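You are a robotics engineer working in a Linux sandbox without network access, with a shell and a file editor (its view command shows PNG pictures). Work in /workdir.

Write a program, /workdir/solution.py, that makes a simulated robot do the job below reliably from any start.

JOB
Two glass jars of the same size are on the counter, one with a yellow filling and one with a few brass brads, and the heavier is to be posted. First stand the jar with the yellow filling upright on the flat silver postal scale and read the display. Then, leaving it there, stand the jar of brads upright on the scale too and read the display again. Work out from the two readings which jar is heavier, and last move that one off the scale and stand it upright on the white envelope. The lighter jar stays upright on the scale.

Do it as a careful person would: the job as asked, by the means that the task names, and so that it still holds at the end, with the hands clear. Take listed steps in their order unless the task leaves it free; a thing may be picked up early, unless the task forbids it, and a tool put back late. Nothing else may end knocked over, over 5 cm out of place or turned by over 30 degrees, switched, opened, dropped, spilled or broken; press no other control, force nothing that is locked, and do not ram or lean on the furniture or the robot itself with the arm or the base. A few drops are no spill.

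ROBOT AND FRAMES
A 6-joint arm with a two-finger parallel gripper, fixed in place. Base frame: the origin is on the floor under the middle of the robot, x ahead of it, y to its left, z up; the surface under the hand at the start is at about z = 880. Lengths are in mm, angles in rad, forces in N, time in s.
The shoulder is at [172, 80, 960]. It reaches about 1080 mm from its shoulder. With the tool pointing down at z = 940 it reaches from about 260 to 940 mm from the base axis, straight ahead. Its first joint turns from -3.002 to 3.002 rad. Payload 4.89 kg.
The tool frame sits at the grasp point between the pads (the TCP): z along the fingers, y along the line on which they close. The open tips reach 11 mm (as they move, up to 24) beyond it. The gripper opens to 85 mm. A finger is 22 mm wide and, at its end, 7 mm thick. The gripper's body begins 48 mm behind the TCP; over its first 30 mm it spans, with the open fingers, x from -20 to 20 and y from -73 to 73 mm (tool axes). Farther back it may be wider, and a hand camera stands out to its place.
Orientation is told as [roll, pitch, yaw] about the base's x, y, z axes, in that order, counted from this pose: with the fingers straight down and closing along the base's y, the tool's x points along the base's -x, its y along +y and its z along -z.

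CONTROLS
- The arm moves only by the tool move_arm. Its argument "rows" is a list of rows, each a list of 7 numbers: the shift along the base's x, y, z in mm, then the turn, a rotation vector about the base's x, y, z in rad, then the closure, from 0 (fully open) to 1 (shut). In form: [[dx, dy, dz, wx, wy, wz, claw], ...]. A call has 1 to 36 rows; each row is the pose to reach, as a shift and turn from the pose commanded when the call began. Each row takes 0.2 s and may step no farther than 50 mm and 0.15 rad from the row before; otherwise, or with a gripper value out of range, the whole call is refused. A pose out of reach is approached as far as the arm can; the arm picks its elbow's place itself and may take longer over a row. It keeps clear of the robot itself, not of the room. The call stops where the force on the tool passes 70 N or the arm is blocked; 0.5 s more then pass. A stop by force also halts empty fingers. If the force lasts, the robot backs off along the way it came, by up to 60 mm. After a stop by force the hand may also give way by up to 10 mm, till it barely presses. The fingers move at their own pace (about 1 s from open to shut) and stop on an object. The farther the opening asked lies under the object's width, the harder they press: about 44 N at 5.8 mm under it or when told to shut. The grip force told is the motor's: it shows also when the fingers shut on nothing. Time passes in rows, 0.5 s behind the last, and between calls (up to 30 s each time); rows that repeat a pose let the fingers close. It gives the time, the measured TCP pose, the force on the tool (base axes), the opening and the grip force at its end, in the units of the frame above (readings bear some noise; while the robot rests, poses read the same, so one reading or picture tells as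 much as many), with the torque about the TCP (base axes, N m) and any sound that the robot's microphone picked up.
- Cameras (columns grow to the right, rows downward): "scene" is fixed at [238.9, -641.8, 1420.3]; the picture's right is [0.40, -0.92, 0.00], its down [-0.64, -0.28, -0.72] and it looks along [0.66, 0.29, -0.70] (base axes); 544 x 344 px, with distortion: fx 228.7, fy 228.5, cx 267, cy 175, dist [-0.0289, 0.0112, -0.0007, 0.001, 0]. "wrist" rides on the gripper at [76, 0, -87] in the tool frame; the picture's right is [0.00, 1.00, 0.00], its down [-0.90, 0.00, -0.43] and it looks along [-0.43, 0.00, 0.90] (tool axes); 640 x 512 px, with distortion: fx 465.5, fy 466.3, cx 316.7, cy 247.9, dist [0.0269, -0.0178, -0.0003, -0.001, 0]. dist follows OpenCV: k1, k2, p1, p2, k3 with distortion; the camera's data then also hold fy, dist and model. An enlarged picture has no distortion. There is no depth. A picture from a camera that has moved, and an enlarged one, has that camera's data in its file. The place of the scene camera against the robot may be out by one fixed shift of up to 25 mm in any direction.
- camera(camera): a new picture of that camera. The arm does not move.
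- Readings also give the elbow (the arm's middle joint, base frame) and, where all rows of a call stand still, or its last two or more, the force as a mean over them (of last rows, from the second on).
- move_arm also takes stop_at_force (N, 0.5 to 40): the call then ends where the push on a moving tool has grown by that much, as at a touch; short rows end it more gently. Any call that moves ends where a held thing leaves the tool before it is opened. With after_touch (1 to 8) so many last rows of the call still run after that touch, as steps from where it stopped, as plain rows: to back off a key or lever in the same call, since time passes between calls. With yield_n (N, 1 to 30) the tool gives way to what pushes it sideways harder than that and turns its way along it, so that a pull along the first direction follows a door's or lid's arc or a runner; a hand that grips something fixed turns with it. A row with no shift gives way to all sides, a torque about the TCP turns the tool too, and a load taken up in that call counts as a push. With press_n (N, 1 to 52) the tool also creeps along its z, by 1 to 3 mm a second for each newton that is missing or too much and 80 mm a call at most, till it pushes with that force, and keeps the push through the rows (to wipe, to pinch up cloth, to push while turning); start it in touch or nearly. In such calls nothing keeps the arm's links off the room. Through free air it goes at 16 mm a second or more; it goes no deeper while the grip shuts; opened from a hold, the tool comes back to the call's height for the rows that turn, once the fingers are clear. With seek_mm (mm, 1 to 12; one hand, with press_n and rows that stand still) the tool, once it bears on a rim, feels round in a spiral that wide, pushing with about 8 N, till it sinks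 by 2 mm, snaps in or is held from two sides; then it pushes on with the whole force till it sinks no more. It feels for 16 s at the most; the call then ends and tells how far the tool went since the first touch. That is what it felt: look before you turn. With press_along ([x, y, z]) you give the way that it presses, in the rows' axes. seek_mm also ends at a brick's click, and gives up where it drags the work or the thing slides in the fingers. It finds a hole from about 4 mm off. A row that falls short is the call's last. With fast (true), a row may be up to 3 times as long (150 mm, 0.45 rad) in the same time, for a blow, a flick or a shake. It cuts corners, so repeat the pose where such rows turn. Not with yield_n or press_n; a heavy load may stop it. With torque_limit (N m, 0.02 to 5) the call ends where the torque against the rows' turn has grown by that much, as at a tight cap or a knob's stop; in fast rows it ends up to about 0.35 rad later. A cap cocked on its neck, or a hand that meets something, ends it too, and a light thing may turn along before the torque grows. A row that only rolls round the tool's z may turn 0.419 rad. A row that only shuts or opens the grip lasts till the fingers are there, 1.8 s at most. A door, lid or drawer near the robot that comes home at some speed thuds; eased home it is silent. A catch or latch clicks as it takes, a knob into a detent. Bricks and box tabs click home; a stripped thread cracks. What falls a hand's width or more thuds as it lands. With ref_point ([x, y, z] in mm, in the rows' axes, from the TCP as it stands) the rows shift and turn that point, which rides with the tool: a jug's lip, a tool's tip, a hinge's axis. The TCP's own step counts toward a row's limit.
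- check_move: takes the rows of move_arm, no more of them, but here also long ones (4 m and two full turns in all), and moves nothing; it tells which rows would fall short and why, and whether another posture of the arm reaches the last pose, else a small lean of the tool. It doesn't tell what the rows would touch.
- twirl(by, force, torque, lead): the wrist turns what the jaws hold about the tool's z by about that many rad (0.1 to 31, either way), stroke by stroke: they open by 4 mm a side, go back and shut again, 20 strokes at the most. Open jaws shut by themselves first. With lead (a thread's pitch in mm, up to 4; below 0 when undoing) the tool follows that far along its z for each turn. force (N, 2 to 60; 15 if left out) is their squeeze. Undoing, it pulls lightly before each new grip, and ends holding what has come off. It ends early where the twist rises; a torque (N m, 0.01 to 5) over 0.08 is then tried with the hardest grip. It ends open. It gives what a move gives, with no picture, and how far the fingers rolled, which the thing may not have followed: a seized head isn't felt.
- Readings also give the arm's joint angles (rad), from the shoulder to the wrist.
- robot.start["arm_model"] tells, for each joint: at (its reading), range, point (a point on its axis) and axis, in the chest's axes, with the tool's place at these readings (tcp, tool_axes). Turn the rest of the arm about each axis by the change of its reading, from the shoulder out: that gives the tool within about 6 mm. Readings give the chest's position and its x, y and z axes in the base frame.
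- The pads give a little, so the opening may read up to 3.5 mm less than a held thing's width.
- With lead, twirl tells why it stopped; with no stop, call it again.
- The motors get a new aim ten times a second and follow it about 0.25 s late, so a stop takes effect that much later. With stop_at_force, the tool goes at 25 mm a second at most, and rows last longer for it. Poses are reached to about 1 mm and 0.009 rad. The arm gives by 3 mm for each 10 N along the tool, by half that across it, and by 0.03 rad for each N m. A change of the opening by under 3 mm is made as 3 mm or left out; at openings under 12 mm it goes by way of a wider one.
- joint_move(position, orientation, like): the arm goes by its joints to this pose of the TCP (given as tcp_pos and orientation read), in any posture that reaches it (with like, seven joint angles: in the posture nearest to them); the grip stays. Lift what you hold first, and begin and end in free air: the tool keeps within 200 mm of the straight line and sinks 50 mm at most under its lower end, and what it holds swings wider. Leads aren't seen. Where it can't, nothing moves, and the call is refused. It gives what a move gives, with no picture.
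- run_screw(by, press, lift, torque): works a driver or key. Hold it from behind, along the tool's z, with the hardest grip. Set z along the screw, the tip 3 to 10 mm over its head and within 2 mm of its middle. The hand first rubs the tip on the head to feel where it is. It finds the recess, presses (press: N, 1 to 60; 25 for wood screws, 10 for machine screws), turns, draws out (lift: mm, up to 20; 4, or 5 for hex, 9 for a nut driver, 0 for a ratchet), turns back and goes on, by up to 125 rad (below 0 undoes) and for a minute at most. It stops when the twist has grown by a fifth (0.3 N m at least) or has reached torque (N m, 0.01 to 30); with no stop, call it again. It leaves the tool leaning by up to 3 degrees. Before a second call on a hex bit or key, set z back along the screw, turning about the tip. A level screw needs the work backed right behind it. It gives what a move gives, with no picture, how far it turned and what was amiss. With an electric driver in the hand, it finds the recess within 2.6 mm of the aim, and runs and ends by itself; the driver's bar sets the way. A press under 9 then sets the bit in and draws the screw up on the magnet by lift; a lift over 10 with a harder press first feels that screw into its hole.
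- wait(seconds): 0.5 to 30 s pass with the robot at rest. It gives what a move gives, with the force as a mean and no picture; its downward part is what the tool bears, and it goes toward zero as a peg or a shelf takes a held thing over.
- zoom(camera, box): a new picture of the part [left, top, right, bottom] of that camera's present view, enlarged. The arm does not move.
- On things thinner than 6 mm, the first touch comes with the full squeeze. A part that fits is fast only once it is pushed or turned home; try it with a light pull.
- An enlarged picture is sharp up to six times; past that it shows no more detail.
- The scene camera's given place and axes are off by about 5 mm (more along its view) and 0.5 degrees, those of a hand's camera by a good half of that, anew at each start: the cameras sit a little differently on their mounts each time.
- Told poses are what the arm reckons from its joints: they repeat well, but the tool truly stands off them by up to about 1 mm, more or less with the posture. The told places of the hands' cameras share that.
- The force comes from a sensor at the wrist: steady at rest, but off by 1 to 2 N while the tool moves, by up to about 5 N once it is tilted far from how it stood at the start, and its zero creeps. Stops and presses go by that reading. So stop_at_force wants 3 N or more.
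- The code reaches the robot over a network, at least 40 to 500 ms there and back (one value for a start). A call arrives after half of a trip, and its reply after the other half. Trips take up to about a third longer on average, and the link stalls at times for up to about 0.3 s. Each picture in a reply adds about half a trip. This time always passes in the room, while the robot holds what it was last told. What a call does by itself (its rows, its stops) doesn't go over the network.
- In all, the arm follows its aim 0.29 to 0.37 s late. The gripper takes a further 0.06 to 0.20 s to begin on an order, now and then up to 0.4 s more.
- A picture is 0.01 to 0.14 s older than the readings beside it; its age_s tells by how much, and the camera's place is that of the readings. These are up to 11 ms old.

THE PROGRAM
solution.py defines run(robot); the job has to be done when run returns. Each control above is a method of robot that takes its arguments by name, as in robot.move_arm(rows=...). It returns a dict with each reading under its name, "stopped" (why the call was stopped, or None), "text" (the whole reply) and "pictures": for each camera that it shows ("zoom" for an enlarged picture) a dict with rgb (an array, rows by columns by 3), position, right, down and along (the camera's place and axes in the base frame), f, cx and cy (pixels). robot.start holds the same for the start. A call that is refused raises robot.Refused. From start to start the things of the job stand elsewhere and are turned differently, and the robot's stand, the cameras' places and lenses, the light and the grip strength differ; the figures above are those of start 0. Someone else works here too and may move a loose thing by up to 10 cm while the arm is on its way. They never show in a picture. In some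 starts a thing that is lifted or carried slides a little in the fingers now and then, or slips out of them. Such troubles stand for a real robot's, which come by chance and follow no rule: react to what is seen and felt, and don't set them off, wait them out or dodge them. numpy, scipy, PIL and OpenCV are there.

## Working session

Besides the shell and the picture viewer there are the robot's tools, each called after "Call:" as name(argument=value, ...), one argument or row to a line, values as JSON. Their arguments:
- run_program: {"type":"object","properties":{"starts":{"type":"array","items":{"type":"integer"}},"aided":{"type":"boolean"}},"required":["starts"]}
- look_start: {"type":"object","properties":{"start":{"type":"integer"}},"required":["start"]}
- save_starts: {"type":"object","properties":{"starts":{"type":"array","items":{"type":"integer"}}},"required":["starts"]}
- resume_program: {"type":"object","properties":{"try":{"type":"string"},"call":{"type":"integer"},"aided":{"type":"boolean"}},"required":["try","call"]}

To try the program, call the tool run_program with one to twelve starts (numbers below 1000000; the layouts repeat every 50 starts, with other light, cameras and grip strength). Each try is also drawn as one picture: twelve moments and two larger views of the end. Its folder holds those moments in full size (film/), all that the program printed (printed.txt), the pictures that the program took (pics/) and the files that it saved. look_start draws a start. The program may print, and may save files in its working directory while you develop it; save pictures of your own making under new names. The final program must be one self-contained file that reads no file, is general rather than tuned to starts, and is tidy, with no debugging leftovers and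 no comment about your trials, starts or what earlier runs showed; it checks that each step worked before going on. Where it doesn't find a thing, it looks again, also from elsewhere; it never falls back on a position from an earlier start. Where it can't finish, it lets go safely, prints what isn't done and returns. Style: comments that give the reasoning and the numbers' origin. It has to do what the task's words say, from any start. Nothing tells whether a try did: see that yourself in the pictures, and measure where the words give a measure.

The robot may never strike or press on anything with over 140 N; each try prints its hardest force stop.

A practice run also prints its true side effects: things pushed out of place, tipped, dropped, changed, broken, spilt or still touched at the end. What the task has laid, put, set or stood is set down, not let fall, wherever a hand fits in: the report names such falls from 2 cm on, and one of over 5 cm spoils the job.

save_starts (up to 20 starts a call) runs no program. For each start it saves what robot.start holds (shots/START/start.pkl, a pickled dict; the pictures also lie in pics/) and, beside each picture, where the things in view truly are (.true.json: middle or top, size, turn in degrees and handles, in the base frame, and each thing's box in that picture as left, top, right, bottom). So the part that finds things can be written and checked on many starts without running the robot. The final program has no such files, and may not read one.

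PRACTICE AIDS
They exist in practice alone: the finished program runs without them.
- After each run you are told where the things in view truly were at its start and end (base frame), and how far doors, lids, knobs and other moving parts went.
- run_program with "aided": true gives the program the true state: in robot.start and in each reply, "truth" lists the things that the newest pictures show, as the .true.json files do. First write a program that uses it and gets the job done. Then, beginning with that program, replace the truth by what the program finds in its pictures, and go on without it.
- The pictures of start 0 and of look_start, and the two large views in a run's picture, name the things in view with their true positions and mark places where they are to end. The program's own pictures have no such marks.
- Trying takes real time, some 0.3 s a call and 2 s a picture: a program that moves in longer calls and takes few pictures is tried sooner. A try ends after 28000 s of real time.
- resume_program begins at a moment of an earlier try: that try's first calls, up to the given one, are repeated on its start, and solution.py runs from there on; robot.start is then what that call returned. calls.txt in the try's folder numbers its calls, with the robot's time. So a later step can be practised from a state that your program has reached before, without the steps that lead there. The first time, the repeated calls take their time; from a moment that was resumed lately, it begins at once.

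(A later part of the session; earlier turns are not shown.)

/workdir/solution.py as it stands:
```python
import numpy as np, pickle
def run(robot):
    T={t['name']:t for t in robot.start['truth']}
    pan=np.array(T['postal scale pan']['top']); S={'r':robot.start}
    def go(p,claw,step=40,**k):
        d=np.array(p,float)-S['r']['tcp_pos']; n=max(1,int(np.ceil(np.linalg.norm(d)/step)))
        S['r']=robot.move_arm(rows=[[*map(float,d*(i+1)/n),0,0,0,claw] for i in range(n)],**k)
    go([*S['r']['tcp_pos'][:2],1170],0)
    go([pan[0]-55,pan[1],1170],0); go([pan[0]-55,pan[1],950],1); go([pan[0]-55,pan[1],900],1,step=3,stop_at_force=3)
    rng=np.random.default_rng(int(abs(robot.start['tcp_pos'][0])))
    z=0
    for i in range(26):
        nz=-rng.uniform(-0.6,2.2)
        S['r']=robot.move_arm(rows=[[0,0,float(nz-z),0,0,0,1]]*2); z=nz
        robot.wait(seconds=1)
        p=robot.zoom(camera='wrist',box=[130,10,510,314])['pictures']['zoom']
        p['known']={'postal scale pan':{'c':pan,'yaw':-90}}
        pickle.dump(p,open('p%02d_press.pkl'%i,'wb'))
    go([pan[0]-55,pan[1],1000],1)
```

View /workdir/dev/a.png

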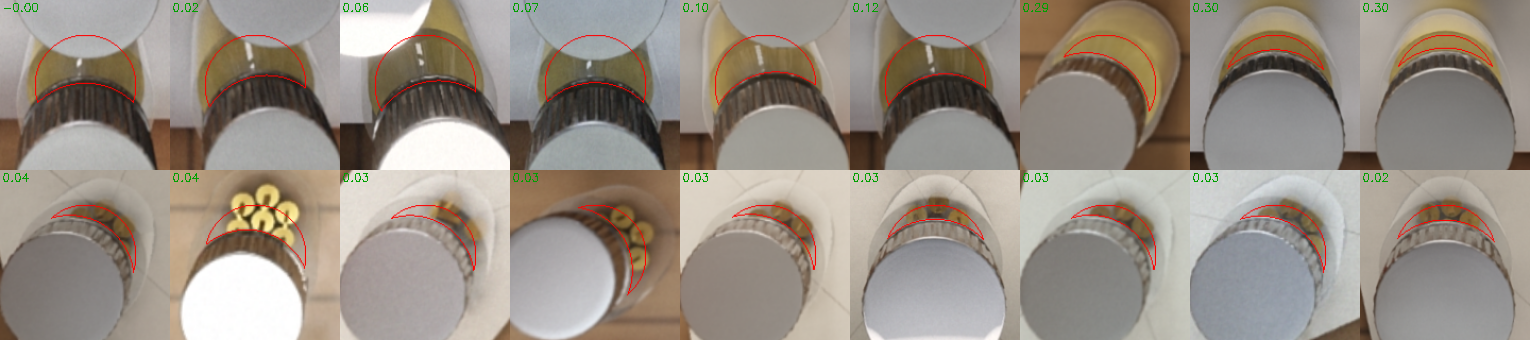

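```bash
cd /workdir; ls; ls dev runs; cat dev/p1.py; cat dev/build.py
```

```text
dev
pics
runs
shots
solution.py
start0
dev:
a.png
aided1.py
b.png
build.py
data.py
ev.py
glyphs.py
glyphs.txt
m_scene_0.png
m_scene_12.png
m_scene_24.png
m_scene_36.png
m_wrist_0.png
m_wrist_12.png
m_wrist_24.png
m_wrist_36.png
mont.py
montage.py
p1.py
per.py
t_scene.py
t_wrist.py
view.py

runs:
004_start0
005_start0
006_start1
007_start0
007_start1
007_start2
007_start3
008_start0
008_start1
008_start2
008_start4
008_start5
008_start6
009_start7
009_start8
"""Weigh two jars on the postal scale and stand the heavier one on the envelope.

Lengths are in mm, angles in rad, forces in N; all places are in the base frame.
"""
from dataclasses import dataclass

import cv2
import numpy as np
from scipy import ndimage, sparse
from scipy.sparse.csgraph import dijkstra
from scipy.spatial.transform import Rotation

# ---------------------------------------------------------------------------
# Dimensions of the things. Their places always come from the pictures.
# ---------------------------------------------------------------------------
COUNTER_Z = 880.0
JAR_RADIUS, JAR_HEIGHT = 30.0, 86.0          # the height includes the lid
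LID_RADIUS, LID_HEIGHT = 25.3, 15.0
FILLING_HEIGHT = 42.0
# Parts of the scale in its own frame: x from the display to the back, y to the left.
PAN_CENTRE, PAN_HALF = (18.0, 0.0), (70.0, 73.0)
DISPLAY_CENTRE = (-86.0, 0.0)
TARE_CENTRE, TARE_RADIUS = (-86.0, -55.0), 8.0


@dataclass(frozen=True)
class Slab:
    """A flat, colourless rectangle that lies on the wooden counter."""
    name: str
    half: tuple      # half its length and half its width
    top: float       # height of its top face
    corner: float    # this much at either end of a side is not straight


SCALE = Slab("scale", (110.0, 85.0), COUNTER_Z + 18, 18.0)
ENVELOPE = Slab("envelope", (81.0, 57.0), COUNTER_Z + 2, 3.0)
YELLOW, BRADS = "yellow jar", "brad jar"

# Left half of what the hand hides in the wrist picture (px), with 20 px to spare
# for the camera's seat: the open fingers, and the fingers with a jar between them.
HIDDEN_OPEN = [(0, 400), (50, 335), (95, 300), (175, 300), (185, 400), (140, 512), (0, 512)]
HIDDEN_HOLDING = [(0, 395), (95, 380), (140, 290), (190, 275), (215, 200), (270, 165),
                  (320, 160), (320, 512), (0, 512)]

# The display's typeface, one character per mm; a digit's cell is 11 mm wide.
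TYPEFACE = """
@@GLYPHS@@"""


# ---------------------------------------------------------------------------
# Geometry
# ---------------------------------------------------------------------------
def turned(points, angle):
    c, s = np.cos(angle), np.sin(angle)
    return np.asarray(points, float) @ np.array([[c, s], [-s, c]])


def at_height(points, z):
    points = np.asarray(points, float)
    return np.concatenate([points, np.broadcast_to(z, points.shape[:-1])[..., None]], -1)


def distance(a, b):
    return np.linalg.norm(np.asarray(a, float) - b, axis=-1)


def lattice(xs, ys):
    return np.stack(np.meshgrid(xs, ys, indexing="ij"), -1)


def ring(angles):
    return np.stack([np.cos(angles), np.sin(angles)], -1)


@dataclass
class Placed:
    """A slab where a picture shows it."""
    slab: Slab
    xy: np.ndarray
    yaw: float
    seen: float = 0.0        # share of its outline that was in view
    agreed: float = 0.0      # share of that on which the picture has an edge

    def world(self, local):
        return self.xy + turned(local, self.yaw)

    def local(self, points):
        return turned(np.asarray(points, float) - self.xy, -self.yaw)

    def outside(self, points):
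        """Distance from the outline, negative inside."""
        over = np.abs(self.local(points)) - self.slab.half
        return np.linalg.norm(np.maximum(over, 0), axis=-1) + np.minimum(over.max(-1), 0)


@dataclass
class Jar:
    xy: np.ndarray
    base: float              # height of what it stands on
    score: float = 0.0
    kind: str = None


# ---------------------------------------------------------------------------
# Seeing
# ---------------------------------------------------------------------------
class View:
    """A picture with its camera model.

    Colours are compared as differences of logarithms: shade and exposure drop out,
    and a colour cast only adds a constant.
    """

    def __init__(self, picture, hidden=None):
        self.position = np.array(picture["position"], float)
        self.axes = np.array([picture[k] for k in ("right", "down", "along")], float)
        self.focal = np.array([picture["f"], picture.get("fy", picture["f"])])
        self.centre = np.array([picture["cx"], picture["cy"]])
        self.dist = picture.get("dist", np.zeros(5))
        self.rgb = np.asarray(picture["rgb"], np.float32)
        # The offset keeps the grain of dark pixels from swinging the logarithm.
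        r, g, b = cv2.split(np.log(cv2.GaussianBlur(self.rgb, (0, 0), 0.8) + 12))
        self.light = (r + g + b) / 3
        self.warmth = r - b                       # wood 0.4 to 0.8; paper and steel near 0
        self.yellow = (g - b) - 1.5 * (r - g)     # near 0 for wood as well as for grey
        self.usable = np.zeros(r.shape, np.float32)
        self.usable[2:-2, 2:-2] = 1
        if hidden is not None:
            half = np.array(hidden, np.int32)
            for side in (half, half * (-1, 1) + (r.shape[1], 0)):
                cv2.fillPoly(self.usable, [side.astype(np.int32)], 0)

    def project(self, points):
        seen = (np.asarray(points, float) - self.position) @ self.axes.T
        # Clipping keeps far-off points from being bent back into the picture.
        x, y = np.moveaxis(np.clip(seen[..., :2] / np.maximum(seen[..., 2:], 1e-3), -1.8, 1.8), -1, 0)
        k1, k2, p1, p2, k3 = self.dist
        rr = x * x + y * y
        radial = 1 + rr * (k1 + rr * (k2 + rr * k3))
        bent = np.stack([x * radial + 2 * p1 * x * y + p2 * (rr + 2 * x * x),
                         y * radial + 2 * p2 * x * y + p1 * (rr + 2 * y * y)], -1)
        return (bent * self.focal + self.centre).astype(np.float32)

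    def sample(self, points, *images):
        """Which of the 3-D points are in view, then each image's values there."""
        pixels = self.project(points)
        shape = pixels.shape[:-1]
        pixels = pixels.reshape(-1, shape[-1], 2)
        values = [cv2.remap(image, pixels, None, cv2.INTER_LINEAR, borderMode=cv2.BORDER_REPLICATE)
                  .reshape(shape) for image in (self.usable, *images)]
        return (values[0] > 0.99, *values[1:])

    def plane(self, z, step):
        """A lattice on the part of the level z that is in view and within reach."""
        coarse = lattice(np.arange(-1000, 1001, 10), np.arange(-1000, 1001, 10))
        inside = coarse[self.sample(at_height(coarse, z))[0] & (distance(coarse, 0) < 1000)]
        if len(inside) == 0:
            return None
        low, high = inside.min(0) - 10, inside.max(0) + 10
        return lattice(np.arange(low[0], high[0], step), np.arange(low[1], high[1], step))

    def pixel_size(self, z):
        """Millimetres that a pixel in the picture's middle covers on the level z."""
        return (self.position[2] - z) / max(-self.axes[2, 2], 0.5) / self.focal[0]


def slopes(image, visible, step, blur):
    """Gradient per mm of an image on a lattice; zero where it is out of view."""
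    visible = ndimage.binary_erosion(visible, iterations=int(2 * blur) + 1)
    smooth = cv2.GaussianBlur(image, (0, 0), blur)
    return [np.float32(part * visible) for part in np.gradient(smooth, step)]


def correlate(image, kernel):
    return cv2.filter2D(np.float32(image), -1, np.float32(kernel), borderType=cv2.BORDER_CONSTANT)


def peaks(score, least, apart, most):
    """Indices of the best local maxima, best first."""
    found = np.argwhere((score == ndimage.maximum_filter(score, apart)) & (score > least))
    return sorted(map(tuple, found), key=lambda index: -score[index])[:most]


def outline(slab):
    """Points every 3 mm on the straight parts of a slab's edge, with outward normals."""
    points, normals = [], []
    for axis in (0, 1):
        reach = slab.half[1 - axis] - slab.corner
        along = np.linspace(-reach, reach, int(2 * reach / 3))[:, None] * np.eye(2)[1 - axis]
        for normal in (np.eye(2)[axis], -np.eye(2)[axis]):
            points.append(along + normal * slab.half[axis])
            normals.append(np.broadcast_to(normal, along.shape))
    return np.concatenate(points), np.concatenate(normals)


def edge_offsets(view, points, normals, z, reach, either_way):
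    """For each point: is it in view, where on its normal is the edge, and how steep?

    A slab's edge is a step up in warmth. A lid may stand before anything, so
    for it (either_way) any step in warmth or in light counts.
    """
    step = 0.5
    blur = max(view.pixel_size(z), 0.6) / step
    offsets = np.arange(-reach - 2, reach + 2.01, step)
    line = points[:, None] + offsets[:, None] * normals[:, None]
    visible, *profiles = view.sample(at_height(line, z), view.warmth, view.light)
    warmth, light = (ndimage.gaussian_filter1d(p, blur, axis=1, order=1) / step for p in profiles)
    steep = np.hypot(warmth, light) if either_way else warmth
    best = np.argmax(steep * np.exp(-(offsets / (1.5 * reach)) ** 2), axis=1)
    return visible.all(1), offsets[best], steep[np.arange(len(best)), best]


def robust_fit(matrix, offsets, counts, stiffness, tolerance):
    """Least squares that disregards outliers; what the data leave open stays zero."""
    weights = counts.astype(float)
    for width in (4 * tolerance, 2 * tolerance, tolerance, tolerance):
        normal = matrix.T @ (weights[:, None] * matrix) + np.diag(stiffness)
        solution = np.linalg.solve(normal, matrix.T @ (weights * offsets))
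        misses = offsets - matrix @ solution
        weights = counts / (1 + (misses / width) ** 2) ** 2
    return solution, counts & (np.abs(misses) < tolerance)


def fit_slab(view, guess):
    """Draw a roughly placed slab onto the picture's edges."""
    slab, xy, yaw, size = guess.slab, guess.xy, guess.yaw, 1.0
    shape, outward = outline(slab)
    tolerance = max(2.0, view.pixel_size(slab.top))
    for reach in (10, 6, 4):
        spokes, normals = turned(shape * size, yaw), turned(outward, yaw)
        visible, offsets, steep = edge_offsets(view, xy + spokes, normals, slab.top, reach, False)
        # Unknowns: shift, turn and size, as an error in the camera's height shows as size.
        matrix = np.column_stack([normals, (turned(spokes, np.pi / 2) * normals).sum(1),
                                  (spokes * normals).sum(1)])
        # Even under glare the step is about 0.15, spread over some three pixels.
        edge = visible & (steep > 0.04 / tolerance)
        change, agreed = robust_fit(matrix, offsets, edge, [0.1, 0.1, 1e3, 4e4], tolerance)
        xy, yaw, size = xy + change[:2], yaw + change[2], size + change[3]
    right_size = abs(size - 1) < 0.08
    return Placed(slab, xy, yaw, visible.mean(), right_size * agreed.sum() / max(visible.sum(), 1))


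def slab_candidates(view, slab):
    """Places where warmth rises outward along much of the slab's outline."""
    step = 3.0      # with turns of 3 degrees, no point of the outline is over 3 mm off
    grid = view.plane(slab.top, step)
    if grid is None:
        return []
    visible, warmth = view.sample(at_height(grid, slab.top), view.warmth)
    gx, gy = slopes(warmth, visible, step, 1.0)
    strength = np.maximum(np.hypot(gx, gy), 0.02)     # all clear edges count alike
    shape, outward = outline(slab)
    span = int(np.hypot(*slab.half) / step) + 2
    yaws, scores = np.radians(np.arange(-90, 90, 3)), []
    for yaw in yaws:
        kernel = np.zeros((2 * span + 1, 2 * span + 1, 2))
        cells = np.round(turned(shape, yaw) / step).astype(int) + span
        np.add.at(kernel, tuple(cells.T), turned(outward, yaw) / len(shape))
        scores.append(correlate(gx / strength, kernel[..., 0]) + correlate(gy / strength, kernel[..., 1]))
    scores = np.array(scores)
    return [fit_slab(view, Placed(slab, grid[i, j], yaws[scores[:, i, j].argmax()]))
            for i, j in peaks(scores.max(0), 0.3, 15, 5)]


def tare_contrast(view, scale):
    """How much darker than its surroundings the place of the tare button is."""
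    circle = ring(np.linspace(0, 2 * np.pi, 24, endpoint=False))
    centres = TARE_CENTRE + lattice(np.arange(-4, 5, 2), np.arange(-4, 5, 2)).reshape(-1, 1, 2)
    (_, inner), (visible, outer) = (
        view.sample(at_height(scale.world(centres + radius * circle), SCALE.top), view.light)
        for radius in (0.7 * TARE_RADIUS, 1.6 * TARE_RADIUS))
    return np.max(np.percentile(outer - inner, 25, axis=1) * visible.all(1))


def is_blank(view, sheet):
    """Is the sheet's whole face bright and far less warm than the wood around it?"""
    face = lattice(*(np.linspace(-0.9, 0.9, 16) * half for half in sheet.slab.half))
    visible, warmth, light = view.sample(at_height(sheet.world(face), sheet.slab.top), view.warmth, view.light)
    points, normals = outline(sheet.slab)
    beside, wood = view.sample(at_height(sheet.world(points + 8 * normals), COUNTER_Z), view.warmth)
    white = (warmth < min(0.45, 0.6 * np.median(wood[beside]))) & (light > np.median(view.light))
    sheet.dbg = white[visible].mean()
    return white[visible].mean() > 0.9


def find_slab(view, slab):
    """The best find of the scale or the envelope, or None."""
    finds = []
    for find in slab_candidates(view, slab):
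        # With two thirds of the outline in view, three sides fix place and turn.
        if find.seen < 0.65 or find.agreed < 0.7:
            continue
        if slab is SCALE:
            # The dark button tells the scale from other steel, and its front from its back.
            find = max(find, Placed(slab, find.xy, find.yaw + np.pi, find.seen, find.agreed),
                       key=lambda way: tare_contrast(view, way))
            if tare_contrast(view, find) < 0.2:
                continue
        else:
            if find.agreed < 0.83 or not is_blank(view, find):
                continue
        finds.append(find)
    return max(finds, key=lambda find: find.seen * find.agreed, default=None)


def fit_lid(view, xy, z):
    """Centre and radius of a lid's top, and the share of its rim that shows as an edge."""
    normals = ring(np.linspace(0, 2 * np.pi, 72, endpoint=False))
    matrix = np.column_stack([normals, np.ones(len(normals))])
    tolerance = max(0.8, 0.7 * view.pixel_size(z))
    radius = LID_RADIUS
    for reach in (3, 2):
        visible, offsets, steep = edge_offsets(view, xy + radius * normals, normals, z, reach, True)
        change, agreed = robust_fit(matrix, offsets, visible & (steep > 0.025), [0.1, 0.1, 1], tolerance)
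        xy, radius = xy + change[:2], radius + change[2]
    return xy, radius, agreed.mean()


def hides(jar, view, points, radius=LID_RADIUS + 1):
    """Which 3-D points lie behind the jar's lid, or behind a column of that radius?"""
    hidden = False
    for height in (JAR_HEIGHT, JAR_HEIGHT - LID_HEIGHT):
        share = (jar.base + height - points[..., 2:]) / (view.position[2] - points[..., 2:])
        hidden = hidden | (distance((points + share * (view.position - points))[..., :2], jar.xy) < radius)
    return hidden


def jar_kind(view, jar, jars):
    """Tell the jars apart by the level at which the filling has its top.

    The filling is yellow all over it; in the other jar one looks through it on a few
    spots of brass. None: too little of that level shows past the lids.
    """
    disc = lattice(np.arange(-24, 24.1, 1.5), np.arange(-24, 24.1, 1.5))
    disc = jar.xy + disc[distance(disc, 0) < 24]
    level = at_height(disc, jar.base + FILLING_HEIGHT)
    visible, yellow = view.sample(level, view.yellow)
    for other in jars:
        visible &= ~hides(other, view, level, LID_RADIUS + 1.5 if other is jar else JAR_RADIUS + 4)
    if visible.mean() < 0.1:
        return None
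    # The steel lid serves as the grey that cancels the colour cast.
    grey = np.median(view.sample(at_height(disc, jar.base + JAR_HEIGHT), view.yellow)[1])
    jar.dbg = (visible.mean(), np.percentile(yellow[visible], [15, 25, 50, 95]) - grey)
    return YELLOW if np.percentile(yellow[visible], 25) - grey > 0.14 else BRADS


def find_jars(view, scale):
    """Upright jars, best first, by their lids: smooth grey discs of the right size."""
    jars = []
    for base in (COUNTER_Z, SCALE.top) if scale else (COUNTER_Z,):
        z = base + JAR_HEIGHT
        step = float(np.clip(1.2 * view.pixel_size(z), 1.0, 2.5))
        grid = view.plane(z, step)
        if grid is None:
            continue
        visible, warmth, light = view.sample(at_height(grid, z), view.warmth, view.light)
        # Squaring the gradient as a complex number keeps its line and drops its sign.
        edges = sum((gx + 1j * gy) ** 2 for gx, gy in
                    (slopes(image, visible, step, 1.0) for image in (warmth, light)))
        edges /= np.abs(edges) + 0.02 ** 2
        span = np.arange(-int(30 / step), int(30 / step) + 1) * step
        spot = span[:, None] + 1j * span
        rim = np.exp(-((np.abs(spot) - LID_RADIUS) / step) ** 2)
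        rim = rim / rim.sum() * np.exp(2j * np.angle(spot))
        face = np.abs(spot) < 0.8 * LID_RADIUS
        face = face / face.sum()
        score = (correlate(edges.real, rim.real) + correlate(edges.imag, rim.imag)
                 - 0.6 * correlate(np.abs(edges), face))
        score[np.abs(correlate(warmth, face)) > 0.4] = 0
        for index in peaks(score, 0.25, int(20 / step), 6):
            xy, radius, agreed = fit_lid(view, grid[index], z)
            on_scale = scale is not None and scale.outside(xy) < 0
            if agreed > 0.55 and abs(radius - LID_RADIUS) < 2 and on_scale == (base > COUNTER_Z):
                jars.append(Jar(xy, base, score[index]))
                jars[-1].fit = (radius, agreed)
    kept = []
    for jar in sorted(jars, key=lambda jar: -jar.score):
        if all(distance(jar.xy, other.xy) > 1.7 * JAR_RADIUS for other in kept):
            kept.append(jar)
    for jar in kept:
        jar.kind = jar_kind(view, jar, kept)
    return kept


def glyph_templates(pixels_per_mm):
    rows = [row.strip("|").split("|") for row in TYPEFACE.strip().split("\n")]
    cells = [cell for block in (rows[:20], rows[20:]) for cell in zip(*block)]
    images = [np.float32([[" .+*#".index(c) for c in row] for row in cell]) for cell in cells]
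    return [cv2.resize(image, None, fx=pixels_per_mm, fy=pixels_per_mm) for image in images]


def read_display(view, scale):
    """The grams on the display, or None if any sign is in doubt."""
    fine = 3                                    # pixels per mm
    *digits, unit = glyph_templates(fine)
    pitch, unit_gap = 11.1 * fine, 17.0 * fine  # digit to digit; last digit to the "g"
    best = None
    for size in np.arange(0.8, 1.16, 0.025):    # the text is scaled to fit its window
        face = lattice(-np.arange(-20, 20, 1 / fine), -np.arange(-48, 48, 1 / fine)) * size
        _, grey = view.sample(at_height(scale.world(DISPLAY_CENTRE + face), SCALE.top), view.light)
        # Ink is what is darker than its surroundings and narrower than 5 mm.
        disc = cv2.getStructuringElement(cv2.MORPH_ELLIPSE, (5 * fine, 5 * fine))
        ink = 1 - np.exp(-cv2.morphologyEx(grey, cv2.MORPH_BLACKHAT, disc))
        matches = np.array([cv2.matchTemplate(ink, glyph, cv2.TM_CCOEFF_NORMED) for glyph in (*digits, unit)])
        matches = ndimage.maximum_filter(matches, (1, 3, 5))
        # The text ends in a digit, a blank and the "g"; that pair fixes its place and size.
        gap = int(unit_gap)
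        pair = matches[:10, :, :-gap].max(0) + matches[10, :, gap:]
        if best is None or pair.max() > best[0]:
            best = (pair.max(), *np.unravel_index(pair.argmax(), pair.shape), matches, ink)
    quality, row, last, matches, ink = best
    text, inked = "", []
    for column in np.arange(last, -1, -pitch).round().astype(int):
        inked.append(ink[row + 2 * fine:row + 14 * fine, column + 3 * fine:column + 9 * fine].mean())
        if inked[-1] < 0.35 * inked[0]:
            break
        second, first = np.sort(matches[:10, row, column])[-2:]
        DBG.append((round(quality, 2), round(first, 2), round(first - second, 2)))
        if quality < 1.6 or first < 0.8 or first - second < 0.03:
            return None
        text = str(matches[:10, row, column].argmax()) + text
    DBG.append(np.round(np.array(inked) / inked[0], 2))
    return int(text) if text else None
DBG = []
import os
s=open('dev/p1.py').read().replace('@@GLYPHS@@',open('dev/glyphs.txt').read())
open('dev/per.py','w').write(s)
if os.path.exists('dev/p2.py'): open('solution.py','w').write(s+open('dev/p2.py').read())
```

```bash
cd /workdir; cat dev/aided1.py; cat dev/data.py; cat dev/t_wrist.py; cat dev/glyphs.py; wc dev/glyphs.txt
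```

```text
import numpy as np, pickle, json
from scipy.spatial.transform import Rotation as Rot
NAMES=('bell jar','brad jar','postal scale pan','envelope')
def run(robot):
    S={'T':{},'claw':0.0,'n':0,'held':None}
    T=S['T']; log=open('log.txt','w')
    def P(*a): print(*a,file=log,flush=True)
    def note(r,tag):
        if 'tcp_pos' in r: S['r']=r
        for t in r.get('truth') or []:
            n=t['name']
            if n in NAMES:
                c=np.array(t.get('centre',t.get('top')))
                if n in T and n!=S['held'] and np.linalg.norm(c-T[n]['c'])>3: P('MOVED',n,T[n]['c'],c,t['yaw'],t.get('tilt'),'during',tag,S['r']['tcp_pos'])
                t['c']=c; T[n]=t
        if 'tcp_pos' in r:
            h=S['held']
            P(tag,r['time'],r['tcp_pos'],'F',r.get('mean force',r['ft_force']),'gap',r['finger_gap'],r['finger_force'],(r['stopped'] or '')[:60],('rel',np.round(T[h]['c']-r['tcp_pos'],1),T[h]['tilt']) if h else '', [l for l in r['text'].split('\n') if 'sound' in l or 'hear' in l])
        return r
    def keep(r,tag):
        for c,p in r['pictures'].items():
            q=dict(p); q['truth']=r.get('truth'); q['tag']=tag; q['tcp']=S['r']['tcp_pos']; q['gap']=S['r']['finger_gap']; q['known']={n:{k:v for k,v in t.items()} for n,t in T.items()}
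            S['n']+=1; pickle.dump(q,open('p%02d_%s.pkl'%(S['n'],tag),'wb'))
    def cam(tag,c='wrist'): keep(note(robot.camera(camera=c),tag),tag)
    note(robot.start,'start')
    def go(p,claw=None,step=40,tag='go',hold=0,**k):
        p=np.array(p,float); cur=np.array(S['r']['tcp_pos'],float)
        if claw is not None: S['claw']=claw
        d=p-cur; n=min(34,max(1,int(np.ceil(np.linalg.norm(d)/step))))
        w=-np.array(S['r']['orientation'])*(S['held'] is None)
        rows=[[*(d*(i+1)/n),*(w*(i+1)/n),S['claw']] for i in range(n)]
        rows+= [rows[-1]]*hold
        return note(robot.move_arm(rows=[[float(x) for x in w] for w in rows],**k),tag)
    def grip(c,tag):
        S['claw']=c
        return note(robot.move_arm(rows=[[0,0,0,0,0,0,c]]*3),tag)
    pos=lambda:np.array(S['r']['tcp_pos'])
    C=lambda n:T[n]['c']
    go([*pos()[:2],1170],tag='rise')
    b=C('bell jar')
    go([b[0]-70,b[1]+90,1170],tag='over'); cam('overA')
    go([b[0]-70,b[1]-100,1150],tag='over'); cam('overB')
    G=52
    def pick(n):
        for i in range(4):
            p=C(n).copy(); z0=T[n]['foot_top_z'][0]
            go([*pos()[:2],max(pos()[2],z0+135)],tag='up')
            go([p[0],p[1],z0+135],tag='above',claw=0)
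            cam('hover')
            if np.linalg.norm(C(n)-p)<3: break
        go([p[0],p[1],z0+G],tag='down',stop_at_force=6)
        cam('around')
        grip(1.0,'shut'); S['held']=n
        go(pos()+[0,0,8],tag='lift',step=4,hold=3)
        cam('held')
    def slipped():
        r=S['r']
        return bool(r['stopped']) or abs(r['finger_gap']-59.5)>2
    def carry(n,legs):
        for i,p in enumerate(legs):
            for k in range(4):
                go(p,tag='carry',step=25,stop_at_force=5)
                bad=slipped()
                cam('slip' if bad else 'carry')
                if not bad: break
                note(robot.wait(seconds=0.6),'wait')
                z0=T[n]['foot_top_z'][0]
                if abs(S['r']['finger_gap']-59.5)<2 and 'left' not in (S['r']['stopped'] or ''):
                    dz=p[2]-G-8+41.5-C(n)[2]
                go(pos()-[0,0,30],tag='setdown',step=2,stop_at_force=3.5)
                grip(0,'open'); S['held']=None; pick(n)
                go([*pos()[:2],p[2]],tag='relift',step=5)
    def put(z0):
        go([*pos()[:2],z0+G-4],tag='lower',step=2,stop_at_force=3.5)
        grip(0,'open'); n=S['held']; S['held']=None
        go([*pos()[:2],z0+135],tag='up'); cam('placed')
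    def read():
        pan=C('postal scale pan')
        go([pan[0]-104,pan[1],1040],tag='readpose'); cam('read')
        keep(robot.zoom(camera='wrist',box=[250,110,390,222]),'zoom')
        go([pan[0]-40,pan[1]-30,1060],tag='readpose'); cam('read2')
    def onto(n,dx):
        pick(n); pan=C('postal scale pan'); lo=880+G+8; hi=898+G+8; x=pan[0]-30; y=pan[1]-85-45
        carry(n,[[x,y,lo],[x,y,hi],[x if dx<0 else x,pan[1]-40,hi],[pan[0]+dx,pan[1],hi]] if dx>0 else [[x-6,y,lo],[x-6,y,hi],[pan[0]+dx,pan[1],hi]])
        put(898); read()
    onto('bell jar',36); onto('brad jar',-36)
    pick('brad jar'); pan=C('postal scale pan'); e=C('envelope')
    carry('brad jar',[[pan[0]-36,pan[1]-130,898+G+8],[pan[0]-36,pan[1]-130,882+G+8],[e[0],e[1],882+G+8]])
    e=C('envelope')
    carry('brad jar',[[e[0],e[1],882+G+8]])
    put(882)
    go([e[0]-20,e[1]+60,1130],tag='final'); cam('final')
import pickle,glob,json,numpy as np,cv2
def load(pat):
    out=[]
    for f in sorted(glob.glob(pat)):
        p=pickle.load(open(f,'rb')); p['file']=f; out.append(p)
    return out
def shots(cam,rng=range(50)):
    out=[]
    for s in rng:
        p=pickle.load(open(f'shots/{s}/start.pkl','rb'))['pictures'][cam]; T={}
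        for c in('scene','wrist'):
            for t in json.load(open(f'shots/{s}/pics/000_{c}.true.json'))['things']:
                t['c']=np.array(t.get('centre',t.get('top'))); T[t['name']]=t
        p['known']=T; p['file']=f'shots/{s}/{cam}'; out.append(p)
    return out
def sheet(ims,cols,w,out='dev/a.png',labels=None):
    L=[];h=int(w*ims[0].shape[0]/ims[0].shape[1])
    for i,im in enumerate(ims):
        if im.ndim==2: im=np.dstack([im]*3)
        im=cv2.resize(np.ascontiguousarray(im[:,:,::-1]).astype(np.uint8),(w,h),interpolation=cv2.INTER_AREA)
        if labels: cv2.putText(im,str(labels[i]),(2,11),0,0.38,(0,160,0),1)
        L.append(im)
    while len(L)%cols: L.append(L[0]*0)
    cv2.imwrite(out,np.vstack([np.hstack(L[i:i+cols]) for i in range(0,len(L),cols)]))
def lab(p): 
    a=p['file'].split('/'); return a[1].replace('_start','s')+' '+a[-1][:7]
import sys,time; sys.path.insert(0,'dev')
from data import *; from per import *
from multiprocessing import Pool
def vis(v,c,z,half,yaw,slab):
    pts,_=outline(slab); return v.sample(at_height(c+turned(pts,yaw),z))[0].mean()
def one(p):
    cv2.setNumThreads(1)
    v=View(p,HIDDEN_OPEN); K=p['known']; R=[]
    sc=K['postal scale pan']; sy=np.radians(sc['yaw']+90); st=Placed(SCALE,sc['c'][:2]-turned([18,0],sy),sy)
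    et=Placed(ENVELOPE,K['envelope']['c'][:2]*1.,np.radians(K['envelope']['yaw']+90))
    for t in (st,et):
        f=find_slab(v,t.slab); vs=vis(v,t.xy,t.slab.top,0,t.yaw,t.slab)
        if f is None:
            if vs>0.7: R.append(('MISS',t.slab.name,round(vs,2),[(int(distance(c.xy,t.xy)),round(c.seen,2),round(c.agreed,2),round(tare_contrast(v,c),2)) for c in slab_candidates(v,t.slab)][:1]))
        else:
            d=distance(f.xy,t.xy); per=2*np.pi if t is st else np.pi; dy=np.degrees((f.yaw-t.yaw+per/2)%per-per/2)
            R.append(('ok' if d<10 and abs(dy)<4 else 'FALSE',t.slab.name,*np.round([*(f.xy-t.xy),dy,f.seen,f.agreed,tare_contrast(v,f) if t is st else f.dbg],2)))
    J=find_jars(v,st); hit=set()
    for j in J:
        d={k:distance(j.xy,K[k]['c'][:2]) for k in('bell jar','brad jar')}; k=min(d,key=d.get)
        if d[k]<10:
            hit.add(k); R.append(('ok' if j.kind in(None,{'bell jar':YELLOW,'brad jar':BRADS}[k]) else 'KIND',k,*np.round([*(j.xy-K[k]['c'][:2]),j.score,*j.fit,*(j.dbg[1] if j.kind else [np.nan]*4)],2)))
        else: R.append(('FALSE','jar',*np.round([d[k],j.score,*j.fit],2),j.kind))
    for k in('bell jar','brad jar'):
        c=K[k]['c']; vs=v.sample(at_height(c[:2]+25*ring(np.arange(0,6.28,.1)),c[2]+45))[0].mean()
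        if k not in hit and vs>0.9: R.append(('MISS',k,round(vs,2)))
    return p['file'],R
if __name__=='__main__':
    P=shots('wrist')
    for t in('overA','overB','hover','read','read2','placed','final'): P+=load(f'runs/008_start[1-6]/p*_{t}.pkl')+load(f'runs/007_start3/p*_{t}.pkl')+load(f'runs/007_start0/p*_{t}.pkl')[:5]
    t0=time.time(); S={}
    for f,R in Pool(2).map(one,P):
        for r in R:
            if r[0]=='ok': S.setdefault(r[1],[]).append(r[2:])
            else: print(f,*r)
    np.set_printoptions(suppress=True,linewidth=150,precision=2)
    for k,a in S.items(): print(k,len(a)); print(np.nanpercentile(np.array(a),[0,5,50,95,100],axis=0))
    print(len(P),time.time()-t0)
import sys; sys.path.insert(0,'dev')
from data import *; from view import View
LAB=[266,266,266,87,264,265,535,535,301,72,183,203,266,509,152,263,263,264,531,531,531,347,82,141,268,232,290,270,270,326,480,271,501,322,486,269,114,141,267,302,269,267,267,266,267,531,314,66,479,106,293,486]
def rect(p,res=.25):
    v=View(p); c=p['known']['postal scale pan']['c']
    Y,X=np.meshgrid(c[1]-np.arange(-40,40,res),c[0]-104-np.arange(-20,20,res))
    return cv2.remap(p['rgb'],v.project(np.dstack([X,Y,X*0+898.5])),None,1)
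def ink(im):
    g=cv2.GaussianBlur(im.astype(np.float32).mean(2),(0,0),0.8)
    c=cv2.morphologyEx(g,cv2.MORPH_CLOSE,cv2.getStructuringElement(cv2.MORPH_ELLIPSE,(21,21)))
    k=1-g/c
    return np.clip(k/np.percentile(k,98.5),0,1)
if __name__=='__main__':
    P=load('runs/009*/p*_press.pkl'); K=[ink(rect(p)) for p in P]
    for i in (0,3,8,21,26,30,47):
        m=K[i][30:125,30:300]>0.5; ys=np.where(m.sum(1)>1)[0]+30; xs=m.any(0); d=np.diff(np.r_[0,xs,0]); print(LAB[i],ys[[0,-1]],list(zip(np.where(d>0)[0]+30,np.where(d<0)[0]+30)))
    sheet([K[i]*255 for i in (0,3,8,21,26,30,47,36)],4,320)
  40  318 2720 dev/glyphs.txt
```

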